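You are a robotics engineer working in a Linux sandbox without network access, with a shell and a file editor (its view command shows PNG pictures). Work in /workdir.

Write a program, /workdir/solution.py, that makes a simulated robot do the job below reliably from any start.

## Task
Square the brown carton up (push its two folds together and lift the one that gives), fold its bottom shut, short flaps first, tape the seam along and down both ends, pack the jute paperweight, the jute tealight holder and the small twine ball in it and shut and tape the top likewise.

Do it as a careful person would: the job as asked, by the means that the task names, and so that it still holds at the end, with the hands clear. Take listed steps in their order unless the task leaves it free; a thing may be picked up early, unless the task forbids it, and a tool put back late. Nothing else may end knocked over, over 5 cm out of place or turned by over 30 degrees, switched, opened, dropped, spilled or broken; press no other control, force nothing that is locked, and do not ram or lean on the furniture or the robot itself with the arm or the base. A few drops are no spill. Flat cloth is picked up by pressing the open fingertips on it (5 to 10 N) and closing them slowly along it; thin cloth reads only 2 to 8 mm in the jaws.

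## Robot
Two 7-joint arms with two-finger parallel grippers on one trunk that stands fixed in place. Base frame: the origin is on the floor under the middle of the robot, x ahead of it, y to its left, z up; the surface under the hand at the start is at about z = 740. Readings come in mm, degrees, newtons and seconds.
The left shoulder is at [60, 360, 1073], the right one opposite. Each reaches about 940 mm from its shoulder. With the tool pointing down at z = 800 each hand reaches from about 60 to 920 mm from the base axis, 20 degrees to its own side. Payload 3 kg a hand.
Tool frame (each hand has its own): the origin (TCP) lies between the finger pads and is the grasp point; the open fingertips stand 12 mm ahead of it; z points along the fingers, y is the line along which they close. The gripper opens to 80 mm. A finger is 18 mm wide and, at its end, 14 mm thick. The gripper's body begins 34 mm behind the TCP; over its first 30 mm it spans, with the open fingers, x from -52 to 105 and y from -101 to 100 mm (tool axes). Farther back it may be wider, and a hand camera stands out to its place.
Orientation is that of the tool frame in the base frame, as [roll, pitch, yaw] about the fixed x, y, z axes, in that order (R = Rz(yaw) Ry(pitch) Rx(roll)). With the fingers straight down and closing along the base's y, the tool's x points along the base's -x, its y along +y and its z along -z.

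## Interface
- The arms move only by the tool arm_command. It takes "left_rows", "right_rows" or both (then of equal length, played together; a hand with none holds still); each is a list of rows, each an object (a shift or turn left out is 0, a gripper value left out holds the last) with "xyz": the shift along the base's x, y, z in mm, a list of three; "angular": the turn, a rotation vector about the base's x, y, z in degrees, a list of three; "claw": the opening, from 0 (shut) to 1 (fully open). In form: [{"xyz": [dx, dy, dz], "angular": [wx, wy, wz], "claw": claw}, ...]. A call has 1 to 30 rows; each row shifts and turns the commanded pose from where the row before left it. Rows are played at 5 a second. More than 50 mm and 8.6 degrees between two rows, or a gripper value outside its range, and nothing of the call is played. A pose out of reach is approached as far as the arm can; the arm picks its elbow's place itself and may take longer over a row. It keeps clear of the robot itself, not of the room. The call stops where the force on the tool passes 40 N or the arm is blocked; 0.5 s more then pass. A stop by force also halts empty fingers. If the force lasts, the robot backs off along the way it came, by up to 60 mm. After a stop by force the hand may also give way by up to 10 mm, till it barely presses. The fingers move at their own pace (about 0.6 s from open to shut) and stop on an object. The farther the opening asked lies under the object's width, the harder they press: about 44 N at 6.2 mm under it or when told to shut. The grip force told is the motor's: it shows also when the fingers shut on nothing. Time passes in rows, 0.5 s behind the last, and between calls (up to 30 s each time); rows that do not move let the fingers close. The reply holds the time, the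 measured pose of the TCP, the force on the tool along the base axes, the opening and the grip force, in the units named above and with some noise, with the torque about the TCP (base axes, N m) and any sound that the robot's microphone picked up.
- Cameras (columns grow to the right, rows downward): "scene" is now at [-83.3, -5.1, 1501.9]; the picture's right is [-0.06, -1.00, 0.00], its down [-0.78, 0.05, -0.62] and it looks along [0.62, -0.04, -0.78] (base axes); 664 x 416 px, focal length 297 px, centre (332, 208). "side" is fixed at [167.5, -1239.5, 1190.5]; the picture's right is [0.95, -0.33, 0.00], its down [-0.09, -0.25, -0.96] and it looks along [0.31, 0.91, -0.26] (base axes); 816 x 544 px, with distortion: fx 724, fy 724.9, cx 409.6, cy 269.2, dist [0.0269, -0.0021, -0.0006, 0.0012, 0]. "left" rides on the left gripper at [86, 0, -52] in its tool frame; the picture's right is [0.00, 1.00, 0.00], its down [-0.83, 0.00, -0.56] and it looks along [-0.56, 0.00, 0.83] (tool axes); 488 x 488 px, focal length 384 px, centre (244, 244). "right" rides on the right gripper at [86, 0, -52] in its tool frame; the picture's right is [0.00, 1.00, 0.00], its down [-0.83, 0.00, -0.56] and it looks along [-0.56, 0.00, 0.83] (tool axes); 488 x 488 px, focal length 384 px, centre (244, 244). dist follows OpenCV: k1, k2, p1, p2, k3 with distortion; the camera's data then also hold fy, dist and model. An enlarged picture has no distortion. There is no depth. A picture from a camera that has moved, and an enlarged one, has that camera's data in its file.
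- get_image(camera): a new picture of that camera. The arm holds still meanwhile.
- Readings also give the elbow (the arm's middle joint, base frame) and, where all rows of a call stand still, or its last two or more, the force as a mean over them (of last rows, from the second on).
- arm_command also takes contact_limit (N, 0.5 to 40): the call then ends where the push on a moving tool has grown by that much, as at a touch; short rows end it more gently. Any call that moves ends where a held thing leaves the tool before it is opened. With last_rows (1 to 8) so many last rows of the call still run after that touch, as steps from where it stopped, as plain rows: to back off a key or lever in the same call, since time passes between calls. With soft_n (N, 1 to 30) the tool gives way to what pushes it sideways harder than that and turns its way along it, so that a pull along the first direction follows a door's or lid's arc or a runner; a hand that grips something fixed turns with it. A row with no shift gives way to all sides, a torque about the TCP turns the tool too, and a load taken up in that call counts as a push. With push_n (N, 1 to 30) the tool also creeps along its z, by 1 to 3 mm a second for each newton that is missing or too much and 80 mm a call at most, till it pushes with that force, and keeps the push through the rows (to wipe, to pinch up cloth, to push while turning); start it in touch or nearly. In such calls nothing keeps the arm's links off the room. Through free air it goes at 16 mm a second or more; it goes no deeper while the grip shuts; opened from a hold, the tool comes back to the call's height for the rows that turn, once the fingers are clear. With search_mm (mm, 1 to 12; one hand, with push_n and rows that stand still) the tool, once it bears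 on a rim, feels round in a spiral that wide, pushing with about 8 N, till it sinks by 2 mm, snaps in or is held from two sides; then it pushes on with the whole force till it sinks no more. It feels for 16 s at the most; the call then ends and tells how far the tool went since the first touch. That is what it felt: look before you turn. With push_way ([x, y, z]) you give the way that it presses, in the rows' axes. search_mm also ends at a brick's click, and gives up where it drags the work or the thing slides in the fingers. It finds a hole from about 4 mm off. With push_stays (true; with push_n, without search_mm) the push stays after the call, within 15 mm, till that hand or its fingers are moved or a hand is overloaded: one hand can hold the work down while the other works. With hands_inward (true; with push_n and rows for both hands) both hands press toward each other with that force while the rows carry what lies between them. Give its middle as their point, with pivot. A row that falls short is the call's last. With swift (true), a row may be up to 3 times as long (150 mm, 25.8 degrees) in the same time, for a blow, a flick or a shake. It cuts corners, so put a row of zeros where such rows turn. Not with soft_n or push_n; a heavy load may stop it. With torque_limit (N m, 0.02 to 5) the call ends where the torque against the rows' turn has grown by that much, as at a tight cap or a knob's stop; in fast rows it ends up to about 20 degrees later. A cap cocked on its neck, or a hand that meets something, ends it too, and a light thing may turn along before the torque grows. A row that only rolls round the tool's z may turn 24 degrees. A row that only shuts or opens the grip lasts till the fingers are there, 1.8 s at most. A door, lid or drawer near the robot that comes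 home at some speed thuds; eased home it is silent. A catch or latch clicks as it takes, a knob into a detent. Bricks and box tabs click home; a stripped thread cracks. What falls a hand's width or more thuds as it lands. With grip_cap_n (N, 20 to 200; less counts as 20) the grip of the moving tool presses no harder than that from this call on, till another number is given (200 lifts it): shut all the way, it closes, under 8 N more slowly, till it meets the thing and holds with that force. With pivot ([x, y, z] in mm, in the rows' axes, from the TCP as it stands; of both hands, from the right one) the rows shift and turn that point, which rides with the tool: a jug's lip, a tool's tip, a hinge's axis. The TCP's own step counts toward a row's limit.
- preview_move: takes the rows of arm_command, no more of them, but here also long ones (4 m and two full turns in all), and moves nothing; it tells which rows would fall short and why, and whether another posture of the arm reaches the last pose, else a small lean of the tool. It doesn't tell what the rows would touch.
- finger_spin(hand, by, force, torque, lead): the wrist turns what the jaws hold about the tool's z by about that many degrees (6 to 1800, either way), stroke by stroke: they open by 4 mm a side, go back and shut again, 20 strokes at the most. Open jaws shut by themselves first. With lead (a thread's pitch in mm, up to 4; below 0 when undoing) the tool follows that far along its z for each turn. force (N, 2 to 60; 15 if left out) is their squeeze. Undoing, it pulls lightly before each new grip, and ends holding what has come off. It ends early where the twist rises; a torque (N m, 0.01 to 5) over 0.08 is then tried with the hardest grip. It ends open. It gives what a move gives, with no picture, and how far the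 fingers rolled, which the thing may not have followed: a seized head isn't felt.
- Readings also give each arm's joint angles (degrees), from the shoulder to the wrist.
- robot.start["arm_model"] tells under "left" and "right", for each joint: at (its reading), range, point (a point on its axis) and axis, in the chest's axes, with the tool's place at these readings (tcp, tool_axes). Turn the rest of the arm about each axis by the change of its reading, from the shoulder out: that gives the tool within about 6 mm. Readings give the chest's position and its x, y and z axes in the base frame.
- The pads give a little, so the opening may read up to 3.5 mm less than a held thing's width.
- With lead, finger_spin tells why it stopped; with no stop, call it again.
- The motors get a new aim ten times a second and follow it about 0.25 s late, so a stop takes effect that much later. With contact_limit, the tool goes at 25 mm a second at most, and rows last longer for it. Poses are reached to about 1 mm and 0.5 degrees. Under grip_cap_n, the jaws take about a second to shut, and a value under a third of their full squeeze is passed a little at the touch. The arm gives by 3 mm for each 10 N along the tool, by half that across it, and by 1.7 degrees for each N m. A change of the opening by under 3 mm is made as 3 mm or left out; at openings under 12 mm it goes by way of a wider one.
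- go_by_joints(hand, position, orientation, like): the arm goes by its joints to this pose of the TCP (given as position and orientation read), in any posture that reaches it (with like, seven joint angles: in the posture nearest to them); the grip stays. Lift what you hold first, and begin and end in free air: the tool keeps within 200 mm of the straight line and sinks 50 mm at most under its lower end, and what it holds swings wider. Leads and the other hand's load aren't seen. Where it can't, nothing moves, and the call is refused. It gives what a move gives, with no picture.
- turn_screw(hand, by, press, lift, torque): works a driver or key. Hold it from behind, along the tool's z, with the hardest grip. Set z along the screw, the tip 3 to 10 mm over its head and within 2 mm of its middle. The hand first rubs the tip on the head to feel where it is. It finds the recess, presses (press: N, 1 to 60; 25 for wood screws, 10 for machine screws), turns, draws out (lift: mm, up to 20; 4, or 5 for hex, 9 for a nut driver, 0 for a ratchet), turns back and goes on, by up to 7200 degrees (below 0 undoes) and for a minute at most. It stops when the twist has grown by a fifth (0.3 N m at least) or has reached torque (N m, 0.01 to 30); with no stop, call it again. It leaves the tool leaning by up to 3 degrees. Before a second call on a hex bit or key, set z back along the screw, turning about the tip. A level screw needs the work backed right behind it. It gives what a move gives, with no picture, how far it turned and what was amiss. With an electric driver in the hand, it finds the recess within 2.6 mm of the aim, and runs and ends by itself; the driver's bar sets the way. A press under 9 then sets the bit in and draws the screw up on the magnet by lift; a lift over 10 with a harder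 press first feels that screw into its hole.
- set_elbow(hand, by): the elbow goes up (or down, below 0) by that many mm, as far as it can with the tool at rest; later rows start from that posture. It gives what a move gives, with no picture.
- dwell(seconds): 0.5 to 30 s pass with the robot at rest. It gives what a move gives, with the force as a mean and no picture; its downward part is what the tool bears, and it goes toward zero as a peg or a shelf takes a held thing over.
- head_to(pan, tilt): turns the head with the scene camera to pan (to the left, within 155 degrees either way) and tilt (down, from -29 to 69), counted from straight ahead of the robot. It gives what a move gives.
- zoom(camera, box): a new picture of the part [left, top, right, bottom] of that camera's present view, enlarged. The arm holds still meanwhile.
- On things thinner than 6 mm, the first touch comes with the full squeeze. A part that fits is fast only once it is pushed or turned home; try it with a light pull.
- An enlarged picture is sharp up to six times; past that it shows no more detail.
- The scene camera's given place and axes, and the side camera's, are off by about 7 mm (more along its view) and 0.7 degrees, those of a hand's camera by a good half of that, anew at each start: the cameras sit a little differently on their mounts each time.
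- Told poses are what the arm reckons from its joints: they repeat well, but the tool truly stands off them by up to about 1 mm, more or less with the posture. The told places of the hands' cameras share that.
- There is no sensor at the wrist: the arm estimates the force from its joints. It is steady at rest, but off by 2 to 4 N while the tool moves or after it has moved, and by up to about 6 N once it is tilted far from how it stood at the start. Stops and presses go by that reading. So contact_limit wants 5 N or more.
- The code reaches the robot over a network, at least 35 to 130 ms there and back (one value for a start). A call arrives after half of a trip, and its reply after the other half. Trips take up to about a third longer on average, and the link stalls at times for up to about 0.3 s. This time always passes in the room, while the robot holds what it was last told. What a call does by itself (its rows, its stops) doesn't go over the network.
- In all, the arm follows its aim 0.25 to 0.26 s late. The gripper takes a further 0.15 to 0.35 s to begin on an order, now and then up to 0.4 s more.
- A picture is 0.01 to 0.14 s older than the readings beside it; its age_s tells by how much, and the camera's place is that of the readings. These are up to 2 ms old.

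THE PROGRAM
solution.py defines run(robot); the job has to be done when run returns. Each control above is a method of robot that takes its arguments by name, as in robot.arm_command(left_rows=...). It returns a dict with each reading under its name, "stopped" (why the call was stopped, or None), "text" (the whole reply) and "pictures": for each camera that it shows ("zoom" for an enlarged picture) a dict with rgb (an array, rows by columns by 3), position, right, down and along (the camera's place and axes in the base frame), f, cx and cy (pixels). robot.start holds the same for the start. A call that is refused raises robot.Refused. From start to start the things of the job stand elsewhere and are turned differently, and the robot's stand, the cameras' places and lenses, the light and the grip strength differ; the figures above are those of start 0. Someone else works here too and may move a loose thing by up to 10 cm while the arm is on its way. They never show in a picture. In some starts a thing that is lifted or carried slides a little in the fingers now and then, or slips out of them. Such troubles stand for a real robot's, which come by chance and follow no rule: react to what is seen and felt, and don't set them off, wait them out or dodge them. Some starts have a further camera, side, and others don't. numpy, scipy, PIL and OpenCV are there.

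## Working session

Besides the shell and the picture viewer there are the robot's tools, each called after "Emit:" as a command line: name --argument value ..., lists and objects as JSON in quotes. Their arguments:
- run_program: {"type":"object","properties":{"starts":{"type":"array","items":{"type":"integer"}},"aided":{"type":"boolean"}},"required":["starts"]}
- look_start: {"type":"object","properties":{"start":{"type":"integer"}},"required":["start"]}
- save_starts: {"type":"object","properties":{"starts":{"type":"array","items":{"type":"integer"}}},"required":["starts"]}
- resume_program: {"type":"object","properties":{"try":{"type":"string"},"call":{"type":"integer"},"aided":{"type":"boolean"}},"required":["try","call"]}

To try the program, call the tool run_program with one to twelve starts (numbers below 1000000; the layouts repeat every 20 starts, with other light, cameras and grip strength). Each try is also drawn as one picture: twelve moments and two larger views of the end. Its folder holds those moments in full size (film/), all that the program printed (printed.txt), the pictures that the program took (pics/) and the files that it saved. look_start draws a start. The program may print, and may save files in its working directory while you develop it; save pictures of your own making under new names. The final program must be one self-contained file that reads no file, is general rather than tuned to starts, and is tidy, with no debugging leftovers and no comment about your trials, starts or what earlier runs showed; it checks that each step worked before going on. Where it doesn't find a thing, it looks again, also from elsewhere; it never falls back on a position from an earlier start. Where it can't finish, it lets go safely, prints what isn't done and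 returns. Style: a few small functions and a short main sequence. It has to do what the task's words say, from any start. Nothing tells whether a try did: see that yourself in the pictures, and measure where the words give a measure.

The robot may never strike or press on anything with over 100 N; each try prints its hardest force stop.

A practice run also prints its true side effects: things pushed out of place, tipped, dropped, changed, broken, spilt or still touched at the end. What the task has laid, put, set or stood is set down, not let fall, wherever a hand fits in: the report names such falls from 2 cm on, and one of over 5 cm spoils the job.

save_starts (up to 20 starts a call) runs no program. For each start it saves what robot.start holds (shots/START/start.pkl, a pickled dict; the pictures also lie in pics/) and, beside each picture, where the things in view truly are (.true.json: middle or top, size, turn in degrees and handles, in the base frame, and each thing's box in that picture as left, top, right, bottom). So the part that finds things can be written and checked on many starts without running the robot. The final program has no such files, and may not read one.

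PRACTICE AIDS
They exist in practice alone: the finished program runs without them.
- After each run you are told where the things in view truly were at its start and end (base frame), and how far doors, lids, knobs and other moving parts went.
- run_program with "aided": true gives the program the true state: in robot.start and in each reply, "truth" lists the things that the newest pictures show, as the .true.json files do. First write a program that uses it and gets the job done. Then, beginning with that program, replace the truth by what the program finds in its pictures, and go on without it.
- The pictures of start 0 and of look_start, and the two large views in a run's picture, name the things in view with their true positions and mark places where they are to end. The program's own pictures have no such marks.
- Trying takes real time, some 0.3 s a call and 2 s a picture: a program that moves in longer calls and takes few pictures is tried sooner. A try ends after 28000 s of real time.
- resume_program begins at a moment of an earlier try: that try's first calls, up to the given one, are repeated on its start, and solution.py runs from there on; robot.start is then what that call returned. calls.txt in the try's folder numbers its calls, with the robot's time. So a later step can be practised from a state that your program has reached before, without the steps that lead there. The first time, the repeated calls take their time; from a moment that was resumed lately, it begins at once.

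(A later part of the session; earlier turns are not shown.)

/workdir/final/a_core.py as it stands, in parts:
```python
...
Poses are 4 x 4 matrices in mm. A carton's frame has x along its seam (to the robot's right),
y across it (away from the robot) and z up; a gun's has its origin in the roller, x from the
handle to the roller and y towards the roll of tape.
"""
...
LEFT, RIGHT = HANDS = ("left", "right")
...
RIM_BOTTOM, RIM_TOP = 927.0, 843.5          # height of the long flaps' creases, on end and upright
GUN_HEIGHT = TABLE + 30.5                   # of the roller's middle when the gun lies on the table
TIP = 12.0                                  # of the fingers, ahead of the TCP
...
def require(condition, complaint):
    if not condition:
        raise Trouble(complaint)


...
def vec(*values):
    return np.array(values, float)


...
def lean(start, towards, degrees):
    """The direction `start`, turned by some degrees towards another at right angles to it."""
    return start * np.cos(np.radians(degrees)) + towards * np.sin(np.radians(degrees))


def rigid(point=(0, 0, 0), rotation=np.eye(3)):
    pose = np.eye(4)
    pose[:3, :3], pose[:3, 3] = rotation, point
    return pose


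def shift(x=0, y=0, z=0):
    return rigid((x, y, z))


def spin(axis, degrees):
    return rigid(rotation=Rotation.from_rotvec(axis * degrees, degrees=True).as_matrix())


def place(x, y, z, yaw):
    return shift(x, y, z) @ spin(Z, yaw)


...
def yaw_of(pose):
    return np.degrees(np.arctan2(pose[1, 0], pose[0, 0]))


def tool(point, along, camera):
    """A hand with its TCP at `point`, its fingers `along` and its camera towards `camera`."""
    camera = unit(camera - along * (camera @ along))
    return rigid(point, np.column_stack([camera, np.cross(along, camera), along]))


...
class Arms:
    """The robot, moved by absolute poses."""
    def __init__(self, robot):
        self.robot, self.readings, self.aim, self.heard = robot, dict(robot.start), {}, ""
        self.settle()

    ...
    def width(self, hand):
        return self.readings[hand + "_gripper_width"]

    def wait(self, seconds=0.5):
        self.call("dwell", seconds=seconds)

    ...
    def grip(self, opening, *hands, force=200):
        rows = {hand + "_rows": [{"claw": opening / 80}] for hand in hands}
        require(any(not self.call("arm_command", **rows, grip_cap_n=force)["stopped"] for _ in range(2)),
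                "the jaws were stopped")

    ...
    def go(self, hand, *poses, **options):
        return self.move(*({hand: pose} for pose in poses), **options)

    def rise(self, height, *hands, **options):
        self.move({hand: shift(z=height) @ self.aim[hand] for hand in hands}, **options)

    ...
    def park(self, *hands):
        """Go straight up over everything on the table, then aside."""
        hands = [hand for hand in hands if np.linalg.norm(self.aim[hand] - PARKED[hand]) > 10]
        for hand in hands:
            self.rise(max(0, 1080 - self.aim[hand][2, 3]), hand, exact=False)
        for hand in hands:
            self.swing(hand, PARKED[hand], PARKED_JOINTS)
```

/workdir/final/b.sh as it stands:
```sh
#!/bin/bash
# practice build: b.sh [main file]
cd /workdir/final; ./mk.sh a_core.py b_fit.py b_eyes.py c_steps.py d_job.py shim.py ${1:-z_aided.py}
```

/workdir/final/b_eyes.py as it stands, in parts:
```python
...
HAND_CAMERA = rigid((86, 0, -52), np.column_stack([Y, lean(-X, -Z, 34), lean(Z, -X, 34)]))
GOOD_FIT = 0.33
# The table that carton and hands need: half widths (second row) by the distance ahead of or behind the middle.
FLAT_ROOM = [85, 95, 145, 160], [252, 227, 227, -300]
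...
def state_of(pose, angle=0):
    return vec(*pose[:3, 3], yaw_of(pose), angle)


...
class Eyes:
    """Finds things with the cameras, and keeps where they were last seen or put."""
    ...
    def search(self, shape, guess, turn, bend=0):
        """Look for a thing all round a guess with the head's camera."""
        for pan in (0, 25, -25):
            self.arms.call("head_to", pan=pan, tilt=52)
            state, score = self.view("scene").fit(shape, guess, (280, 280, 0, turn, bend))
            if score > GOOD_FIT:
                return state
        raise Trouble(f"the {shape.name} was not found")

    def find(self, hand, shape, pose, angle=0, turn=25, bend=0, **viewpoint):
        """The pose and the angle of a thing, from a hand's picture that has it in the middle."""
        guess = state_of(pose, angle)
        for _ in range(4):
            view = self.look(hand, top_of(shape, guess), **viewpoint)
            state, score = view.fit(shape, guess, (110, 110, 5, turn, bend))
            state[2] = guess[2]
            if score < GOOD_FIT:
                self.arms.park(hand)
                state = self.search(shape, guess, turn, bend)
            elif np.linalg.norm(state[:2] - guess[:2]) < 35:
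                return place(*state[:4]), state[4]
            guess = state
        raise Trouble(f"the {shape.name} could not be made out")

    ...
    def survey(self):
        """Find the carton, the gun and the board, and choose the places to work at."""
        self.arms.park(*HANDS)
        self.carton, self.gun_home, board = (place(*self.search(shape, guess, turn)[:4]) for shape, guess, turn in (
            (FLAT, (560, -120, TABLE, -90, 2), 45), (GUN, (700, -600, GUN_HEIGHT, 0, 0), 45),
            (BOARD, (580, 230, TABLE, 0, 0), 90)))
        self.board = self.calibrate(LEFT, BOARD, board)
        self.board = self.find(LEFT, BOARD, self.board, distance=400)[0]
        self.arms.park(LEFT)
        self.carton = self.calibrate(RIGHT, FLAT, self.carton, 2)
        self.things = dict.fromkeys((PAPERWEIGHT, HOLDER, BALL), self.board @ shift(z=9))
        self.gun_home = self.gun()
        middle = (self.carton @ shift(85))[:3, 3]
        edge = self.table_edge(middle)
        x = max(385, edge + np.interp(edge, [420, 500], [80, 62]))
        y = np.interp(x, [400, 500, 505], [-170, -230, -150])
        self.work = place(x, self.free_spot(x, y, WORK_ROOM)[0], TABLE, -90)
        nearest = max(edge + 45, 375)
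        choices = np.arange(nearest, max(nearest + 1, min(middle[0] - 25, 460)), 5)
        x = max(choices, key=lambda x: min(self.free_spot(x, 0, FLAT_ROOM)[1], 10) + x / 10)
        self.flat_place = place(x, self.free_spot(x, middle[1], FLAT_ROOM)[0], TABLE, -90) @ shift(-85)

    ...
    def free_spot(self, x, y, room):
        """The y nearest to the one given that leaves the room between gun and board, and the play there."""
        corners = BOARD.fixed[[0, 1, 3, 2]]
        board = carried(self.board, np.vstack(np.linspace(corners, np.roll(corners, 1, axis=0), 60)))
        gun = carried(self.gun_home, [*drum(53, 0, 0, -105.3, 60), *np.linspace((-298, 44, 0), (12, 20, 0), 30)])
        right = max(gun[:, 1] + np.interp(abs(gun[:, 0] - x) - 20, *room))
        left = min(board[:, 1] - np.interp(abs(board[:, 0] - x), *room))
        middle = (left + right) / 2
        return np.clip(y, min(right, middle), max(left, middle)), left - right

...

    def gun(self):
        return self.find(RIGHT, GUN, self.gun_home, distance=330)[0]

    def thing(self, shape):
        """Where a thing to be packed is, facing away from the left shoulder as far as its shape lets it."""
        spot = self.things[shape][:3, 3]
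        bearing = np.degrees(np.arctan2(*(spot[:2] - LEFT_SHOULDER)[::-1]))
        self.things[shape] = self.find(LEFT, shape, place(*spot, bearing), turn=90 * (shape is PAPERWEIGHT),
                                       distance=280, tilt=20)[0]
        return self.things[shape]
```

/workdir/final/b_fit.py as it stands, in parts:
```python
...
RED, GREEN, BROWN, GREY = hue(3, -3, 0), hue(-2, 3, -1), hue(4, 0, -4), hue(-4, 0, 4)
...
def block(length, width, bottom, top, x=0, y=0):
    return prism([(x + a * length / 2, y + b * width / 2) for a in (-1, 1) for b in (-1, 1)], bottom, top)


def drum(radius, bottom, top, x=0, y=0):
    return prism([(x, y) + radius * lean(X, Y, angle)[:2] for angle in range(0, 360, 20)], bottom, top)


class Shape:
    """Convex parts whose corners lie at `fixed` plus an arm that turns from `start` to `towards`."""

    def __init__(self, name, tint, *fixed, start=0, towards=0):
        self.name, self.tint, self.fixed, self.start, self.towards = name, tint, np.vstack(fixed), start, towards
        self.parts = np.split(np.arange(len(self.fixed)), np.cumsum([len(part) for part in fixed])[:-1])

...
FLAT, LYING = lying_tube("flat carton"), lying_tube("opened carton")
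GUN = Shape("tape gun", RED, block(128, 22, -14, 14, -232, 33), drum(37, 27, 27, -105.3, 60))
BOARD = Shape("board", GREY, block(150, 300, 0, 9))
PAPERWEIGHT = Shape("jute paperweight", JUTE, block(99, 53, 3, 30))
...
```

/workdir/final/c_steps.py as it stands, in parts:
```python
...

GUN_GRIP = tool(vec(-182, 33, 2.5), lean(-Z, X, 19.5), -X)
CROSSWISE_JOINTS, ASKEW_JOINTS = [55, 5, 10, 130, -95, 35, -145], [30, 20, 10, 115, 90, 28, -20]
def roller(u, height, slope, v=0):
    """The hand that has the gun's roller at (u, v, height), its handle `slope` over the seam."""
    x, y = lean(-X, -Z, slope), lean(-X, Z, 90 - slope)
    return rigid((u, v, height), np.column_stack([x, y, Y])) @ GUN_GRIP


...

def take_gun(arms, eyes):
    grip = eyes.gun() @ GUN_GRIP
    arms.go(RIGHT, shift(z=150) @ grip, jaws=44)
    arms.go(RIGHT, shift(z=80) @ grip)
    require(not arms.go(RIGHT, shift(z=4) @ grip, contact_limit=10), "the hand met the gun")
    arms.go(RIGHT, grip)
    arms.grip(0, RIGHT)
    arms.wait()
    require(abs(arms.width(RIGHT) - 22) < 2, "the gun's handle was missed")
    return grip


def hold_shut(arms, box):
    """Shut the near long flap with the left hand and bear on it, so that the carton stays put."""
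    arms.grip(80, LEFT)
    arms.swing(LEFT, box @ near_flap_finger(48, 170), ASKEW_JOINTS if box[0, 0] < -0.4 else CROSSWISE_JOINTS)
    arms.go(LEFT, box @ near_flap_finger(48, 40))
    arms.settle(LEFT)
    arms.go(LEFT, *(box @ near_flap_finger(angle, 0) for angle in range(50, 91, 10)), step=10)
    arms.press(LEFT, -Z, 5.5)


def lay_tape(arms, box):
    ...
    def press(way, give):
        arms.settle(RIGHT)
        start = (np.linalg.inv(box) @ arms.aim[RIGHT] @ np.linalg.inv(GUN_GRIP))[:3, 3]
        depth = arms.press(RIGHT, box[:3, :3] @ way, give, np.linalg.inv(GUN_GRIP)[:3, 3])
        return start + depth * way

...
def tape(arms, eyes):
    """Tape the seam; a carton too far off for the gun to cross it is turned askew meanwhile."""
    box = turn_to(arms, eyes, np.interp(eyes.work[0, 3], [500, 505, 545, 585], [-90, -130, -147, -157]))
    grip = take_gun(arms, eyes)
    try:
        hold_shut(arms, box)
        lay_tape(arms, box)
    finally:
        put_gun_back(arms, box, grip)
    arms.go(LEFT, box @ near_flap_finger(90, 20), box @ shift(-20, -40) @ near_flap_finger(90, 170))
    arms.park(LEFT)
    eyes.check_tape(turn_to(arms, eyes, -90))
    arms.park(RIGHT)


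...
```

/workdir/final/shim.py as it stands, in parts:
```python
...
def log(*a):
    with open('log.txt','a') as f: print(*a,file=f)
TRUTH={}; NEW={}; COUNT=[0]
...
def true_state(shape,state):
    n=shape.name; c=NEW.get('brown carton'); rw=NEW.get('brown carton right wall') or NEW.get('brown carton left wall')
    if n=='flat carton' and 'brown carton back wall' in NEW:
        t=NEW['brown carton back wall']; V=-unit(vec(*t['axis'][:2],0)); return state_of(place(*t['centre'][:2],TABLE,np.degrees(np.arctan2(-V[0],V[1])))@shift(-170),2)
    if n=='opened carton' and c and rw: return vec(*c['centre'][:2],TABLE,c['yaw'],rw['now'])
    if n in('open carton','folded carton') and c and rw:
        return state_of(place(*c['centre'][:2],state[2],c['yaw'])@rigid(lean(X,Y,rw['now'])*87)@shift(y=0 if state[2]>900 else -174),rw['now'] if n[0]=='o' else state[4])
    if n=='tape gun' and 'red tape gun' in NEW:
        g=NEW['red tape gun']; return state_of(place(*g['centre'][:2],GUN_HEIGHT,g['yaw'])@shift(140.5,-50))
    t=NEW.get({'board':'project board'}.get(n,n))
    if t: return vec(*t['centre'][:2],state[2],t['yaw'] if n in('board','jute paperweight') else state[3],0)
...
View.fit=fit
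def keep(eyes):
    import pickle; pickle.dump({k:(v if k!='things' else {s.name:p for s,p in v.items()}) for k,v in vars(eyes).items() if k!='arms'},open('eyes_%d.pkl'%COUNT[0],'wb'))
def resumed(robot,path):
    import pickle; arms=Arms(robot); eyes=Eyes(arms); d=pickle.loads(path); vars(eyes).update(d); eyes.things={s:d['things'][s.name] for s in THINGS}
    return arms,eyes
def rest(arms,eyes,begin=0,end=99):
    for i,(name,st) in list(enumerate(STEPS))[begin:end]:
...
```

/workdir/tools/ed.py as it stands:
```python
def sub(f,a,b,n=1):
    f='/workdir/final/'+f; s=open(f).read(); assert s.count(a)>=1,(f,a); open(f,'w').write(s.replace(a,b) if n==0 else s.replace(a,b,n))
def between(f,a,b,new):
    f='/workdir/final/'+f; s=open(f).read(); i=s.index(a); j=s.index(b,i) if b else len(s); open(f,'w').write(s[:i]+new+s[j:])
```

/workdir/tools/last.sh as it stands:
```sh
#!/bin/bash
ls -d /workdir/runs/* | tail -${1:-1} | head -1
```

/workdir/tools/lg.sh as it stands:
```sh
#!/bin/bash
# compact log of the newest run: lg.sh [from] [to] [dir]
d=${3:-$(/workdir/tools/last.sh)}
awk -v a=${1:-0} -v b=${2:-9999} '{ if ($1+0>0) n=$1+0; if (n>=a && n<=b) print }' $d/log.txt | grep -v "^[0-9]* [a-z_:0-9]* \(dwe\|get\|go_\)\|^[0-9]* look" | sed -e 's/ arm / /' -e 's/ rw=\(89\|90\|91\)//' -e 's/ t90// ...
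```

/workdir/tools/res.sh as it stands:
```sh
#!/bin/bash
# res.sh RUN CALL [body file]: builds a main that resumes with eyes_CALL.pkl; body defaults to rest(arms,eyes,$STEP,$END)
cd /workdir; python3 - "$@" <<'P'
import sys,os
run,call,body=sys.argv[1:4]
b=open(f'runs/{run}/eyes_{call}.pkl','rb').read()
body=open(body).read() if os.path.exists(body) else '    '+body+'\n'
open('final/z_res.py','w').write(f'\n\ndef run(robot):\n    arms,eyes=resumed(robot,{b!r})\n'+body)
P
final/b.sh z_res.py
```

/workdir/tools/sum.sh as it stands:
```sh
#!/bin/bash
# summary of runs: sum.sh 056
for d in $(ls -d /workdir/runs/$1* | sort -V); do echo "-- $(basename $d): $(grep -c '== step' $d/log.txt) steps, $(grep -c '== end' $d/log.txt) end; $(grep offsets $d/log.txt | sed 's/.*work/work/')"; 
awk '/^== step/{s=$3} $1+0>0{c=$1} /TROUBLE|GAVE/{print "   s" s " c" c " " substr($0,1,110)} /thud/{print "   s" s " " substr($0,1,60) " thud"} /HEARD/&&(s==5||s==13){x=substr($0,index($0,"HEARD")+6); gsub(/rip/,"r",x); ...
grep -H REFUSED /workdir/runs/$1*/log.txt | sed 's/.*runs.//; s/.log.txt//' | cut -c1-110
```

```bash
cd /workdir; tools/sum.sh 066; for s in 14 19; do n=$(grep -n "TROUBLE" runs/066_start$s/log.txt | head -1 | cut -d: -f1); sed -n "$((n-7)),$((n+1))p" runs/066_start$s/log.txt | cut -c1-230; done
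```

```text
-- 066_start8: 14 steps, 1 end; work [ 585.1 -150. ] flat [ 568.1 -290.1]
   s11 418 pack:900 arm L[668 72 1014] F[0 -1 1] w19.7 | pap[613 -7 thud
   s11 c418 TROUBLE the arm was stopped (stopped in row 10 (left hand): the held thing left the tool; the commanded pose i
   g33.8 <6.6> r <14.9> r r <7.1> rrrr r <11.3> r S <6.6> r <16.6> r r <7.5> rrrr r <7.9> r S
   [76 76 76 76 74 73 68 63 61][75 75 73 72 70 70 49 45 42][77 78 79 77 76 76 71 66 61][75 74 75 74 71 69 71 62 62]
-- 066_start13: 14 steps, 1 end; work [ 454.2 -202.5] flat [ 459.2 -263.5]
   s9 350 pack:900 arm L[655 132 1014] F[-1 1 -1] w28.6 | rw=88 pa thud
   s9 c350 TROUBLE the arm was stopped (stopped in row 10 (left hand): the held thing left the tool; the commanded pose i
   s9 c375 TROUBLE the arm was stopped (stopped in row 4 (left hand): the held thing left the tool; the commanded pose is
   s11 c420 TROUBLE the hand met something beside the small twine ball
   g34.2 <9.2> r <20.5> r r <10.1> rrrr r <9.7> r S <6.4> r <14.4> r r <10.0> rrrr r <13.7> r r S
   [79 76 76 78 75 75 77 69 65][74 73 71 68 66 66 44 42 40][79 79 80 78 78 79 80 74 68][73 72 72 70 68 67 58 51 62]
-- 066_start14: 13 steps, 0 end; work [ 406.1 -173.6] flat [ 455.  -171.2]
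   s12 c403 TROUBLE the arm was stopped (stopped in row 4 (right hand): the force on the tool passed its limit at 40 N (th
   s12 c427 TROUBLE the open carton was not found
   s12 c451 TROUBLE the open carton was not found
   s12 c463 GAVE UP 12
   g23.7 <9.3> r <20.1> r r <9.6> rrrrrr r <11.6> r S
   [74 74 74 75 72 72 78 69 68][73 72 71 69 68 67 63 56 53]
-- 066_start15: 14 steps, 1 end; work [ 385.  -181.2] flat [ 390.  -216.6]
   g25.5 <6.1> r <19.2> r r <6.0> rrrr r <8.6> r r S <6.4> r <17.1> r r <7.6> rrrr r <10.4> r S
   [76 75 77 77 77 73 80 71 68][72 74 71 70 67 68 56 53 52][77 78 76 76 76 74 78 71 64][73 72 71 70 70 69 62 57 63]
-- 066_start16: 14 steps, 1 end; work [ 385. -170.] flat [ 395.  -236.4]
   g39.0 <6.1> r <14.7> r r <7.1> rrrrr r <10.1> r S <6.4> r <13.8> r r <7.0> rrrrr r <10.7> r S
   [74 75 78 77 76 75 69 68 64][74 73 72 70 69 68 44 42 41][79 77 79 76 75 77 74 73 67][73 72 72 71 70 70 62 55 59]
-- 066_start17: 14 steps, 1 end; work [ 450.7 -200.4] flat [ 455.7 -281.6]
   s5 c260 TROUBLE the tape was not cut
   s11 c435 TROUBLE the small twine ball was missed
   g36.2 <5.7> r <22.6> r <9.1> S <11.2> <9.2> <26.6> r <9.1> rrrr r <3.8> r S <6.0> r <14.6> r r <7.3> rrrrr r r <10.7> r S
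   [76 74 76 79 76 76 83 71 69][71 72 70 69 66 67 49 41 40][77 78 80 78 77 78 79 73 68][72 70 69 70 68 65 59 53 63]
-- 066_start18: 14 steps, 0 end; work [ 385.  -219.3] flat [ 375.  -228.3]
   s13 473 put_gun_back:803 arm R[441 -564 987] F[0 -1 1] w0.0 | pa thud
   s13 c473 TROUBLE the arm was stopped (stopped in row 15 (right hand): the held thing left the tool; the commanded pose 
   s13 513 roll:766 arm R[423 -549 1058] F[0 3 0] w0.0 | pap[407 -1 thud
   s13 c516 TROUBLE the arm was stopped (stopped in row 9 (right hand): the held thing left the tool; the commanded pose i
   s13 c546 TROUBLE the tape gun was not found
   s13 c558 GAVE UP 13
   g0.2 <6.3> r <19.0> r r <7.2> rrrr r <8.4> r S <6.9> r <20.8> r r <8.9> rrrrr r r <10.3> r S thudST <6.8> thudth
   [76 73 75 76 75 73 75 68 68][73 72 70 70 66 67 51 49 47]
-- 066_start19: 5 steps, 0 end; work [ 404.9 -172.9] flat [ 455.  -160.1]
   s4 c201 TROUBLE the arm was stopped (stopped in row 5 (left hand): the force on the tool passed its limit at 40 N (the
   s4 c225 TROUBLE the open carton was not found
   s4 c249 TROUBLE the open carton was not found
   s4 c261 GAVE UP 4
   g
397 fold_half:696 arm L[357 -89 900] F[-2 -2 4] w3.5 | btf=34 ltf=92 rtf=92 rw=88 pap[424 -100 764] tea[433 -271 767] twi[426 -193 765] C[492 -191 792] y-91 t90
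398 fold_long_flaps:702 arm R[424 -391 1046] F[-2 1 0] w80.0 | btf=34 ltf=83 rw=88 pap[424 -100 764] tea[432 -270 767] twi[426 -192 765] C[491 -191 792] y-91 t90
399 fold_long_flaps:703 arm R[491 -357 950] F[0 -1 -1] w31.8 | btf=34 ltf=83 rw=88 pap[424 -100 764] tea[432 -270 767] twi[426 -192 765] C[491 -191 792] y-91 t90
400 fold_half:693 arm R[492 -299 909] F[1 1 0] w31.8 | btf=34 ltf=83 rw=88 pap[424 -100 764] tea[432 -270 767] twi[426 -192 765] C[491 -191 792] y-91 t90
401 fold_half:694 arm R[491 -299 909] F[0 1 0] w3.4 | btf=34 ltf=83 rw=88 pap[424 -99 764] tea[433 -270 767] twi[426 -192 765] C[492 -190 792] y-90 t90
402 fold_half:696 arm R[459 -304 905] F[12 -10 22] w9.8 | btf=32 Ftf=17 ltf=84 rtf=87 pap[421 -102 763] tea[423 -273 767] twi[419 -196 764] C[485 -197 792] y-93 t90
403 fold_long_flaps:705 arm L[362 -90 897] F[8 -11 3] w4.9 R[452 -303 898] F[-3 6 -1] w4.6 | btf=39 Ftf=38 ltf=87 rtf=87 pap[426 -104 765] tea[437 -276 772] twi[429 -199 768] C[494 -197 797] y-90 t91 STOP stopped in row 4 (right h
TROUBLE the arm was stopped (stopped in row 4 (right hand): the force on the tool passed its limit at 40 N (the readings are from after the stop); the commanded pose is now the measured one)
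404 let_go:938 dwe L[360 -89 898] F[4 -11 0] w4.7 R[451 -302 900] F[-6 9 -1] w4.7 | btf=39 Ftf=38 ltf=87 rtf=87 pap[424 -104 766] tea[435 -275 773] twi[427 -199 769] C[492 -196 798] y-90 t91
195 fold_half:696 arm L[350 -68 982] F[2 2 4] w3.4 | Fbf=35 rw=88 C[313 -161 872] y-89 t89
196 fold_long_flaps:702 arm R[425 -368 1129] F[0 -1 1] w79.6 | Fbf=35 rbf=83 rw=88 C[312 -161 873] y-89 t89
197 fold_long_flaps:703 arm R[489 -332 1033] F[3 1 0] w31.9 | Fbf=35 rbf=83 rw=88 C[312 -161 873] y-89 t89
198 fold_half:693 arm R[488 -275 993] F[1 2 2] w31.9 | Fbf=35 rbf=83 rw=88 C[312 -161 873] y-89 t89
199 fold_half:694 arm R[488 -275 993] F[-1 3 2] w3.4 | Fbf=35 rbf=83 rw=88 C[313 -161 873] y-89 t89
200 fold_half:696 arm R[452 -276 986] F[3 5 14] w5.2 | bbf=25 Fbf=31 lbf=86 rbf=84 C[312 -160 872] y-92 t89
201 fold_long_flaps:705 arm L[365 -67 973] F[3 2 2] w3.4 R[438 -276 969] F[1 0 5] w3.3 | bbf=50 Fbf=47 rw=88 C[315 -159 874] y-90 t89 STOP stopped in row 5 (left hand): the force on the tool passed its limit at 40 N (the readings
TROUBLE the arm was stopped (stopped in row 5 (left hand): the force on the tool passed its limit at 40 N (the readings are from after the stop); the commanded pose is now the measured one)
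202 let_go:938 dwe L[365 -67 973] F[3 2 2] w3.4 R[438 -276 969] F[2 0 5] w3.3 | bbf=50 Fbf=47 rw=88 C[315 -159 874] y-90 t89
```

```bash
cd /workdir && for p in "14 397 403" "19 195 201" "15 0 0" "16 0 0"; do set -- $p; a=$2; b=$3; if [ $a = 0 ]; then a=$(grep "fold_long_flaps:702" runs/066_start$1/log.txt | tail -1 | cut -d' ' -f1); b=$((a+5)); fi; echo "start $1"; awk -v a=$a -v b=$b '$1>=a && $1<=b' runs/066_start$1/joints.txt | sed 's/\.[0-9]//g; s/\[.*\] \[/[/'; done; grep -n "thud" -B3 runs/066_start18/log.txt | cut -c1-200 | sed 's/pap.*C\[/C[/'; grep "tape gun" runs/066_start18/log.txt | tail -14 | cut -c1-120
```

```text
start 14
397 [12, 8, 9, 142, 11, 57, 14]
398 [-0, -31, -4, 152, -2, 58, -2]
399 [-4, 3, -13, 139, 55, 72, 36]
400 [-0, 7, -9, 142, 63, 65, 33]
401 [-0, 7, -9, 142, 63, 65, 33]
402 [-2, -0, -9, 156, 86, 60, -12]
403 [-2, 0, -10, 158, 93, 62, -26]
start 19
195 [11, -1, 13, 140, 12, 69, 16]
196 [0, -34, -1, 143, -1, 71, -0]
197 [-5, -7, -10, 139, 52, 77, 47]
198 [-1, -5, -6, 143, 59, 69, 45]
199 [-1, -5, -6, 143, 59, 69, 45]
200 [0, -16, -7, 159, 80, 57, 3]
201 [0, -16, -9, 165, 94, 59, -23]
start 15
374 [0, -35, -5, 155, -3, 59, -2]
375 [-3, 0, -15, 143, 54, 72, 36]
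376 [0, 4, -10, 145, 63, 65, 32]
377 [1, 4, -10, 145, 63, 65, 32]
378 [0, -2, -11, 160, 88, 59, -15]
379 [-5, 13, -15, 164, 103, 83, -74]
start 16
410 [-0, -34, -4, 155, -2, 59, -1]
411 [-4, 0, -14, 143, 55, 71, 36]
412 [0, 4, -9, 145, 64, 64, 33]
413 [0, 4, -9, 145, 64, 64, 33]
414 [-0, -2, -10, 160, 89, 58, -14]
415 [-5, 13, -13, 164, 104, 83, -73]
536-470 put_gun_back:802 arm R[388 -543 1131] F[1 8 -4] w22.1 | C[473 -234 792] y-90 t90
537-471 put_gun_back:803 dwe L[306 -191 822] F[0 3 11] w80.0 R[388 -542 1131] F[1 8 -4] w22.1 | C[473 -234 792] y-90 t90
538-472 put_gun_back:803 arm R[388 -542 1131] F[1 8 -4] w22.1 | C[473 -234 792] y-90 t90
539:473 put_gun_back:803 arm R[441 -564 987] F[0 -1 1] w0.0 | C[473 -234 792] y-90 t90 HEARD thud STOP stopped in row 15 (right hand): the held th
--
581-511 hold_shut:760 arm L[304 -192 822] F[-1 4 11] w80.0 | C[473 -234 792] y-90 t90
582-   pressed 6.8 g 0.2 T [-69 -60  28]
583-512 lay_tape:774 arm R[485 -589 922] F[-2 -1 -4] w22.0 | C[473 -234 792] y-90 t90
584:513 roll:766 arm R[423 -549 1058] F[0 3 0] w0.0 | C[473 -234 792] y-90 t90 HEARD thud, thud, thud STOP stopped in row 9 (right hand): the held
   fit tape gun 0.93 [ 611. -529.  770.   17.    0.] err [-14.5  15.4   0.    0.2   0. ]
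   fit tape gun 0.78 [ 626. -543.  769.   17.    0.] err [-0.3  1.8 -1.4  0.4  0. ]
   fit tape gun 0.79 [ 625. -543.  770.   17.    0.] err [-0.7  1.6 -0.7  0.5  0. ]
   fit tape gun 0.79 [ 625. -541.  770.   18.    0.] err [-0.9  2.6 -0.4  0.6  0. ]
   fit tape gun 0.80 [ 656. -522.  771.   32.    0.] err [-1.8  2.5  0.2  0.6  0. ]
   fit tape gun 0.74 [ 658. -522.  770.   32.    0.] err [-0.4  2.2 -0.6  0.6  0. ]
   fit tape gun 0.04 [ 721. -489.  766.    5.    0.] err 
   fit tape gun 0.18 [ 840. -329.  770.   42.    0.] err 
   fit tape gun 0.19 [ 800. -383.  770.   12.    0.] err 
   fit tape gun 0.24 [ 541. -793.  770.    1.    0.] err 
TROUBLE the tape gun was not found
```

View /workdir/runs/066_start18/film.png

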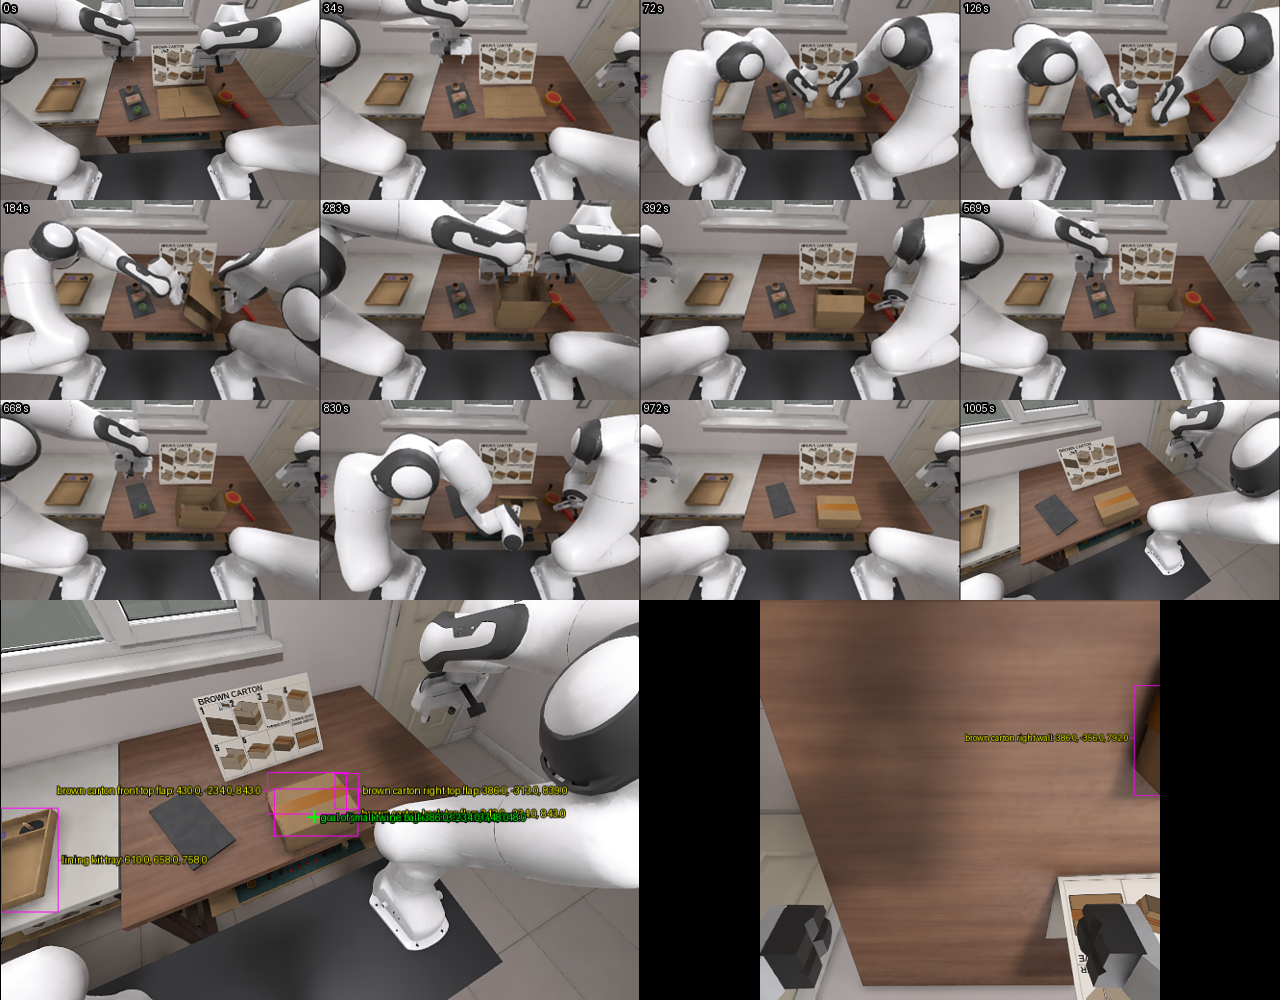

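```bash
cd /workdir; n=$(grep "lay_tape:774" runs/066_start17/log.txt | head -1 | cut -d' ' -f1); tools/lg.sh $n $((n+22)) runs/066_start17 | cut -c1-150; echo; tools/lg.sh 412 420 runs/066_start13 | cut -c1-170;  grep "fit small\|fit jute" runs/066_start13/log.txt runs/066_start17/log.txt runs/066_start8/log.txt -h | cut -c1-110; tools/lg.sh 432 435 runs/066_start17 | cut -c1-170
```

```text
211 lay_tape:774 R[523 -591 922] F[0 2 -5] w22.1 | bbf=51 C[358 -199 872] y-90 t88
212 roll:766 R[446 -37 1065] F[-2 0 -5] w22.1 | bbf=51 C[357 -199 872] y-90 t88
214 roll:766 R[447 -42 1064] F[-2 1 -5] w22.1 
216 press:771 R[447 -50 1065] F[-2 2 -6] w22.1 
217 press:771 R[447 -58 1065] F[-2 6 -5] w22.1 | bbf=51 rw=88 C[357 -200 872] y-90 t88
218 press:771 R[447 -60 1065] F[-1 6 -5] w22.1 | bbf=51 rw=88 C[356 -200 872] y-91 t89 HEARD rip
219 press:771 R[447 -62 1066] F[-1 6 -6] w22.1 | bbf=51 rw=88 C[356 -201 872] y-91 t89
220 press:771 R[447 -63 1066] F[-1 7 -5] w22.1 | bbf=51 rw=88 C[355 -201 872] y-91 t89
221 press:771 R[447 -63 1066] F[-1 7 -5] w22.1 
   pressed 22.6 g 35.4 T [60  2  1]
222 roll:766 R[447 -64 1109] F[-1 6 -4] w22.1 | bbf=51 rw=88 C[355 -201 872] y-91 t89 HEARD rip
223 roll:766 R[459 -77 1186] F[0 0 -4] w22.1 | bbf=51 rw=88 C[355 -200 872] y-91 t89
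225 roll:766 R[446 -76 1131] F[0 0 -4] w22.1 | bbf=51 rw=88 C[355 -200 872] y-92 t89
226 lay_tape:783 R[446 -76 1128] F[-1 0 -4] w22.1 
227 lay_tape:783 R[446 -76 1125] F[-1 0 -4] w22.1 
228 lay_tape:783 R[447 -75 1124] F[-1 0 2] w22.1 
229 lay_tape:783 R[447 -75 1124] F[-1 0 4] w22.1 
   pressed 9.1 g 35.8 T [-32 -17   6]
230 roll:766 R[446 -308 1125] F[-1 2 5] w22.1 | bbf=41 rw=88 C[355 -200 872] y-92 t89 HEARD snap
231 roll:766 R[446 -316 1125] F[-1 2 6] w22.1 | bbf=41 rw=88 C[355 -200 872] y-92 t89
232 roll:766 R[447 -512 998] F[-1 2 -4] w22.1 | bbf=40 rw=88 C[356 -200 872] y-92 t89

   fit open carton 0.61 [ 455. -222.  846.  -91.   90.] err [ 1.3 -0.8  2.2  0.4  2.2]
   fit small twine ball 0.51 [578.  85. 744. -19.   0.] err [ 0.9 -1.8 -5.   0.   0. ]
   fit small twine ball 0.54 [580.  87. 745. -19.   0.] err [ 2.6  0.4 -3.8  0.   0. ]
419 pack:896 L[580 86 907] F[-1 0 -1] w79.9 | rw=88 pap[481 -127 764] tea[480 -288 767] C[541 -219 792] y-91
420 pack:897 L[581 86 800] F[-2 0 3] w79.9 | rw=88 pap[481 -127 764] tea[480 -288 767] C[541 -219 792] y-91 STOP stopped in row 10 (left hand): the force on the tool chan
TROUBLE the hand met something beside the small twine ball
   fit jute paperweight 0.75 [644. 162. 754. -43.   0.] err [-1.5 -0.5  5.  -0.6  0. ]
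   fit jute tealight holder 0.75 [709. 234. 753. -19.   0.] err [-2.8 -2.1  4.   0.   0. ]
   fit jute tealight holder 0.89 [710. 236. 754. -19.   0.] err [-1.9 -0.5  5.   0.   0. ]
   fit jute tealight holder 0.88 [677. 173. 754. -11.   0.] err [-1.5  1.1  5.   0.   0. ]
   fit jute tealight holder 0.89 [676. 172. 754. -11.   0.] err [-1.5  0.2  5.   0.   0. ]
   fit jute tealight holder 0.89 [676. 173. 754. -17.   0.] err [-1.  -0.8  5.   0.   0. ]
   fit small twine ball 0.51 [578.  85. 744. -19.   0.] err [ 0.9 -1.8 -5.   0.   0. ]
   fit small twine ball 0.54 [580.  87. 745. -19.   0.] err [ 2.6  0.4 -3.8  0.   0. ]
   fit small twine ball 0.53 [615. 148. 746. -28.   0.] err [ 2.7  1.2 -2.8  0.   0. ]
   fit small twine ball 0.52 [614. 147. 744. -28.   0.] err [ 2.4 -0.1 -5.   0.   0. ]
   fit jute paperweight 0.77 [629. 127. 754. -72.   0.] err [-2.1  0.8  5.   0.2  0. ]
   fit jute tealight holder 0.88 [535.  96. 754. -22.   0.] err [-1.3  0.8  5.   0.   0. ]
   fit jute tealight holder 0.88 [534.  95. 754. -22.   0.] err [-2.2  0.3  5.   0.   0. ]
   fit small twine ball 0.53 [731. 158. 744. -22.   0.] err [ 5.   1.4 -5.   0.   0. ]
   fit small twine ball 0.54 [728. 157. 744. -22.   0.] err [ 1.7  0.1 -5.   0.   0. ]
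   fit small twine ball 0.54 [655. 141. 749. -17.   0.] err [-0.1 -0.4 -0.3  0.   0. ]
   fit small twine ball 0.56 [656. 141. 749. -17.   0.] err [ 1.1 -0.1  0.2  0.   0. ]
   fit jute paperweight 0.79 [751. 111. 754.  35.   0.] err [-0.4 -0.6  5.   0.2  0. ]
   fit jute tealight holder 0.66 [806.  32. 754. -20.   0.] err [-2.9  1.8  4.8  0.   0. ]
   fit jute tealight holder 0.77 [808.  31. 753. -20.   0.] err [-1.4  0.9  3.8  0.   0. ]
   fit small twine ball 0.49 [695. 196. 744. -20.   0.] err [ 0.9  1.8 -5.   0.   0. ]
   fit small twine ball 0.54 [696. 193. 747. -20.   0.] err [ 1.6 -1.4 -2.4  0.   0. ]
   fit small twine ball 0.59 [677. 115. 748. -15.   0.] err [ 1.8 -2.5 -1.   0.   0. ]
   fit small twine ball 0.55 [678. 117. 744. -15.   0.] err [ 3.1 -1.2 -5.   0.   0. ]
   fit small twine ball 0.54 [728. 157. 744. -22.   0.] err [ 1.7  0.1 -5.   0.   0. ]
433 pack:896 L[728 157 907] F[1 1 0] w79.8 | rw=88 pap[476 -121 764] tea[475 -287 767] C[536 -212 792] y-90
434 pack:897 L[728 157 777] F[0 1 0] w79.8 
435 pack:898 L[728 157 777] F[0 1 0] w0.0 
TROUBLE the small twine ball was missed
```

```bash
cd /workdir && for s in 17 13 15 16 18 14; do echo "$s: $(grep "pressed" runs/066_start$s/log.txt | awk '$4>15 && $4<50' | sed 's/ *pressed //; s/ g [0-9.]*//; s/  */ /g' | grep -v "^[0-9.]* T \[ *-\?[0-9] *-\?[0-9] *-\?[0-9]\]" | tr '\n' '|' | cut -c1-260)"; done; n=$(grep "lay_tape:774" runs/066_start17/log.txt | sed -n 2p | cut -d' ' -f1); tools/lg.sh $((n-8)) $((n+20)) runs/066_start17 | cut -c1-130 | grep -v "press:771"; grep "fit folded" runs/066_start17/log.txt | cut -c1-100
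```

```text
17: 17.5 T [-14 -5 0]|22.6 T [60 2 1]|9.1 T [-32 -17 6]|11.2 T [-68 -40 3]|26.6 T [ 72 -6 -14]|9.1 T [ 8 -3 30]|3.8 T [-99 -35 -18]|10.6 T [ 8 17 14]|11.0 T [-5 18 2]|14.8 T [ 9 1 -10]|14.6 T [ 56 -23 6]|7.3 T [-36 -20 7]|10.7 T [-69 -31 12]|
13: 17.9 T [ 19 -26 -7]|20.5 T [107 -18 -25]|10.1 T [ -4 -32 -3]|9.7 T [-37 -3 -21]|6.4 T [ 15 -25 18]|4.8 T [23 -4 0]|9.0 T [-11 -11 9]|14.4 T [100 8 -8]|10.0 T [ 13 -8 -13]|13.7 T [-18 -13 -28]|
15: 13.3 T [12 5 15]|19.2 T [52 8 9]|6.0 T [-43 2 28]|8.6 T [-77 3 36]|10.1 T [ 28 -17 18]|4.2 T [15 -9 16]|12.6 T [-13 -18 19]|17.1 T [60 -6 0]|7.6 T [-38 2 8]|10.4 T [-72 -24 13]|
16: 17.5 T [-20 13 25]|14.7 T [ 91 -19 23]|7.1 T [-12 3 26]|10.1 T [-63 -20 22]|5.2 T [21 28 9]|11.0 T [-12 4 15]|13.4 T [-2 6 19]|13.8 T [68 9 37]|7.0 T [ 3 6 21]|10.7 T [-54 -19 19]|
18: 19.0 T [19 5 77]|7.2 T [-87 10 82]|8.4 T [-100 -4 101]|11.2 T [-11 -20 22]|11.6 T [-50 -11 10]|10.2 T [-51 3 23]|20.8 T [31 20 91]|8.9 T [-85 17 65]|10.3 T [-113 5 104]|
14: 18.4 T [ 36 -1 -12]|20.1 T [ 82 4 -30]|9.6 T [ -7 7 -26]|11.6 T [-55 -8 -20]|10.9 T [ 28 -15 -5]|11.5 T [ 19 -7 -10]|9.5 T [ 28 -16 -15]|
290 hold_shut:756 L[340 -144 1103] F[2 -1 2] w79.8 | bbf=44 Fbf=53 lbf=87 rbf=88 C[346 -188 872] y-88 t88
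291 hold_shut:757 L[340 -145 972] F[2 0 1] w79.8 
293 hold_shut:759 L[348 -145 909] F[2 0 6] w80.0 | bbf=44 Fbf=83 C[346 -189 872] y-88 t88
294 hold_shut:760 L[349 -146 906] F[2 -2 7] w80.0 | bbf=44 Fbf=87 C[346 -189 872] y-88 t88
295 hold_shut:760 L[349 -145 903] F[4 0 11] w80.0 | bbf=44 C[345 -188 871] y-88 t88
296 hold_shut:760 L[350 -146 903] F[4 2 14] w80.0 | bbf=44 C[346 -189 872] y-88 t88
   pressed 9.2 g 0.9 T [ 10   7 -25]
297 lay_tape:774 R[522 -592 923] F[0 0 -4] w22.1 
298 roll:766 R[430 -21 1066] F[0 0 -2] w22.1 | bbf=44 C[345 -190 872] y-88 t88
300 roll:766 R[430 -27 1065] F[-1 0 -3] w22.1 | bbf=44 C[346 -189 872] y-88 t88
   pressed 26.6 g 36.2 T [ 72  -6 -14]
309 roll:766 R[431 -51 1108] F[0 6 -6] w22.3 
310 roll:766 R[443 -60 1187] F[-2 2 -3] w22.1 | bbf=44 rw=88 C[346 -189 872] y-88 t88
312 roll:766 R[431 -60 1131] F[-2 1 -2] w22.1 | bbf=85 rw=88 C[346 -190 872] y-88 t88
313 lay_tape:783 R[431 -60 1128] F[-2 1 -2] w22.1 | bbf=87 rw=88 C[346 -190 872] y-88 t88
314 lay_tape:783 R[431 -60 1126] F[-1 2 -2] w22.1 | bbf=88 rw=88 C[346 -190 872] y-88 t88
315 lay_tape:783 R[431 -59 1124] F[0 2 1] w22.1 | rw=88 C[346 -190 872] y-88 t88 HEARD rip
316 lay_tape:783 R[431 -60 1124] F[0 3 6] w22.1 | rw=88 C[346 -190 872] y-88 t88
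   pressed 9.1 g 36.2 T [ 8 -3 30]
317 roll:766 R[437 -293 1125] F[-2 2 10] w22.1 | rw=88 C[346 -189 872] y-89 t88 HEARD rip, rip, rip, rip
   fit folded carton 0.55 [ 444. -200.  925.  -90.   53.] err [ -0.5   0.5  -2.1   0.2 -16.9]
   fit folded carton 0.60 [ 432. -184.  928.  -88.   84.] err [-1.1  0.4  0.5 -0.4 14.5]
   fit folded carton 0.63 [ 432. -190.  929.  -89.   81.] err [-0.9  0.5  1.8  0.3 11.2]
   fit folded carton 0.63 [ 432. -191.  928.  -89.   81.] err [-1.  -0.2  1.1 -0.2 11.1]
   fit folded carton 0.59 [ 450. -217.  844.  -89.   85.] err [ 0.  -0.5  0.3  0.4 14.8]
   fit folded carton 0.73 [ 450. -217.  843.  -89.   83.] err [ 0.6 -0.4 -0.2  0.4 12.7]
```

```bash
cd /workdir && cp -r final dev/final_066 && cat > /tmp/e.py <<'P'
exec(open('/workdir/tools/ed.py').read())
sub('a_core.py','''y across it (away from the robot) and z up; a gun's has its origin in the roller, x from the
handle to the roller and y towards the roll of tape.''','''y across it (away from the robot) and z up. The gun's has its origin where the handle is gripped,
x along the handle to the roller and z up when it lies on the table.''')
sub('a_core.py',"# of the roller's middle when the gun lies on the table","# of the gun's middle when it lies on the table\nROLLER = np.array([182.0, -33.0, 0.0])      # in the gun's frame")
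sub('b_fit.py','''    def __init__(self, name, tint, *fixed, start=0, towards=0):
        self.name, self.tint, self.fixed, self.start, self.towards = name, tint, np.vstack(fixed), start, towards
''','''    def __init__(self, name, tint, *fixed, start=0, towards=0, good_fit=0.33):
        self.name, self.tint, self.good_fit = name, tint, good_fit
        self.fixed, self.start, self.towards = np.vstack(fixed), start, towards
''')
sub('b_fit.py','''GUN = Shape("tape gun", RED, block(128, 22, -14, 14, -232, 33), drum(37, 27, 27, -105.3, 60))
''','''GUN = Shape("tape gun", RED, block(128, 22, -14, 14, -50), drum(37, 27, 27, 76.7),
            start=np.repeat([0, 27], [8, 36])[:, None] * Y, good_fit=0.5)     # its arm puts the hub left or right
''')
sub('b_eyes.py','GOOD_FIT = 0.33\n','')
sub('b_eyes.py','score > GOOD_FIT','score > shape.good_fit')
sub('b_eyes.py','score < GOOD_FIT','score < shape.good_fit')
sub('b_eyes.py','angle=0, turn=25, bend=0, **viewpoint','angle=0, turn=25, bend=0, spread=110, **viewpoint')
sub('b_eyes.py','(110, 110, 5, turn, bend)','(spread, spread, 5, turn, bend)')
sub('b_eyes.py','(GUN, (700, -600, GUN_HEIGHT, 0, 0), 45)','(GUN, (520, -570, GUN_HEIGHT, 0, 0), 45)')
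sub('b_eyes.py','        self.gun_home = self.gun()\n','        self.gun_home = self.gun()[0]\n')
sub('b_eyes.py','[*drum(53, 0, 0, -105.3, 60), *np.linspace((-298, 44, 0), (12, 20, 0), 30)]','[*drum(53, 0, 0, 76.7, 27), *np.linspace((-116, 11, 0), (194, -13, 0), 30)]')
between('b_eyes.py','    def gun(self):','    def thing(','''    def gun(self):
        """The gun's pose, and the side it lies on: 1 as it is needed, -1 overturned."""
        pose, angle = self.find(RIGHT, GUN, self.gun_home, 90, turn=180, bend=90, spread=250, distance=500)
        return self.find(RIGHT, GUN, pose, 180 * (angle > 90), distance=330)[0], -1 if angle > 90 else 1

''')
sub('shim.py',"return state_of(place(*g['centre'][:2],GUN_HEIGHT,g['yaw'])@shift(140.5,-50))","return state_of(place(*g['centre'][:2],GUN_HEIGHT,g['yaw'])@shift(-41.5,-17))")
sub('c_steps.py','GUN_GRIP = tool(vec(-182, 33, 2.5), lean(-Z, X, 19.5), -X)','GUN_GRIP = tool(2.5 * Z, lean(-Z, X, 19.5), -X)\nROLLER_IN_HAND = np.linalg.inv(GUN_GRIP) @ rigid(ROLLER)')
sub('c_steps.py','np.column_stack([x, y, Y])) @ GUN_GRIP','np.column_stack([x, y, Y])) @ np.linalg.inv(ROLLER_IN_HAND)')
between('c_steps.py','def take_gun(','def hold_shut(','''def grasp_handle(arms, grip, force=200):
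    arms.go(RIGHT, shift(z=150) @ grip, jaws=44)
    require(not arms.go(RIGHT, shift(z=80) @ grip, shift(z=4) @ grip, contact_limit=10), "the hand met the gun")
    arms.go(RIGHT, grip)
    arms.grip(0, RIGHT, force=force)
    arms.wait()
    require(abs(arms.width(RIGHT) - 22) < 2, "the gun's handle was missed")


def right_gun(arms, gun, side, home):
    """Lift a fallen gun by the end of its handle, so that it hangs, and lay it down as it is needed."""
    def on_nose(frame, way, angle, tilt=0):
        return frame @ tool(vec(182, 0, 2.5) + 280 * lean(-X, Z, angle), lean(-Z, X, tilt), -way * X)

    way, goal = np.sign(gun[:3, 0] @ lean(X, Y, 20)), home @ spin(Z, -30)
    grasp_handle(arms, on_nose(gun, way, 0), force=20)
    arms.go(RIGHT, *(on_nose(gun, way, angle) for angle in range(10, 71, 10)), shift(z=50) @ on_nose(gun, way, 75))
    above = shift(z=50) @ on_nose(goal, way * side, 75, 35)
    arms.go(RIGHT, place(*above[:3, 3], 40) @ tool(0 * Z, -Z, -X), above)
    arms.go(RIGHT, *(on_nose(goal, way * side, angle, angle / 2) for angle in range(70, -1, -10)), step=20)
    arms.grip(44, RIGHT)
    arms.rise(150, RIGHT)
    arms.go(RIGHT, place(*arms.aim[RIGHT][:3, 3], 40) @ tool(0 * Z, -Z, -X))


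def take_gun(arms, eyes):
    """Lift the gun just off the table and bring it over its own place."""
    gun, side = eyes.gun()
    if side < 0 or abs(yaw_of(gun) - 15) > 130:
        right_gun(arms, gun, side, eyes.gun_home)
        gun, side = eyes.gun()
        require(side > 0, "the gun is overturned")
    grasp_handle(arms, gun @ GUN_GRIP)
    arms.go(RIGHT, *(shift(z=40) @ pose @ GUN_GRIP for pose in (gun, eyes.gun_home)))


''')
sub('c_steps.py',"@ arms.aim[RIGHT] @ np.linalg.inv(GUN_GRIP))[:3, 3]","@ arms.aim[RIGHT] @ ROLLER_IN_HAND)[:3, 3]")
sub('c_steps.py',"give, np.linalg.inv(GUN_GRIP)[:3, 3])","give, ROLLER_IN_HAND[:3, 3])")
sub('c_steps.py',"    grip = take_gun(arms, eyes)\n","    take_gun(arms, eyes)\n    grip = eyes.gun_home @ GUN_GRIP\n")
sub('shim.py',"def resumed(robot,path):\n    import pickle; arms=Arms(robot); eyes=Eyes(arms); d=pickle.loads(path); vars(eyes).update(d);",
"def resumed(robot,path):\n    import pickle; arms=Arms(robot); eyes=Eyes(arms); d=pickle.loads(path); vars(eyes).update(d)\n    if 'new' not in d: eyes.gun_home=eyes.gun_home@shift(-182,33); eyes.new=1\n    pass;")
sub('shim.py',"def keep(eyes):\n","def keep(eyes):\n    eyes.new=1\n")
P
python3 /tmp/e.py; grep "== step 13\|== step 5\|== step 12\|== step 4 " runs/066_start18/log.txt runs/066_start14/log.txt runs/066_start19/log.txt
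cat > /tmp/body.py <<'P'
    def say(tag):
        g=TRUTH['red tape gun']; log('GUN',tag,np.array(g['centre']).round(),'yaw %.0f tilt %.0f'%(g['yaw'],g['tilt']),{k:v for k,v in g.items() if k in('axis','up')})
    arms.park(*HANDS)
    gun,side=eyes.gun(); say(side)
    right_gun(arms,gun,-1,eyes.gun_home)
    gun,side=eyes.gun(); say(side)
    right_gun(arms,gun,side,eyes.gun_home)
    gun,side=eyes.gun(); say(side)
P
grep "== step 13" runs/066_start18/log.txt | cut -d' ' -f6 > /tmp/c; tools/res.sh 066_start18 $(cat /tmp/c) /tmp/body.py; cat /tmp/c
```

```text
runs/066_start18/log.txt:== step 4 at call 174
runs/066_start18/log.txt:== step 5 at call 206
runs/066_start18/log.txt:== step 12 at call 379
runs/066_start18/log.txt:== step 13 at call 411
runs/066_start14/log.txt:== step 4 at call 173
runs/066_start14/log.txt:== step 5 at call 205
runs/066_start14/log.txt:== step 12 at call 382
runs/066_start19/log.txt:== step 4 at call 180
411
```

```bash
cd /workdir && tools/res.sh 066_start18 206 /tmp/body.py
```

```text
(no output)
```

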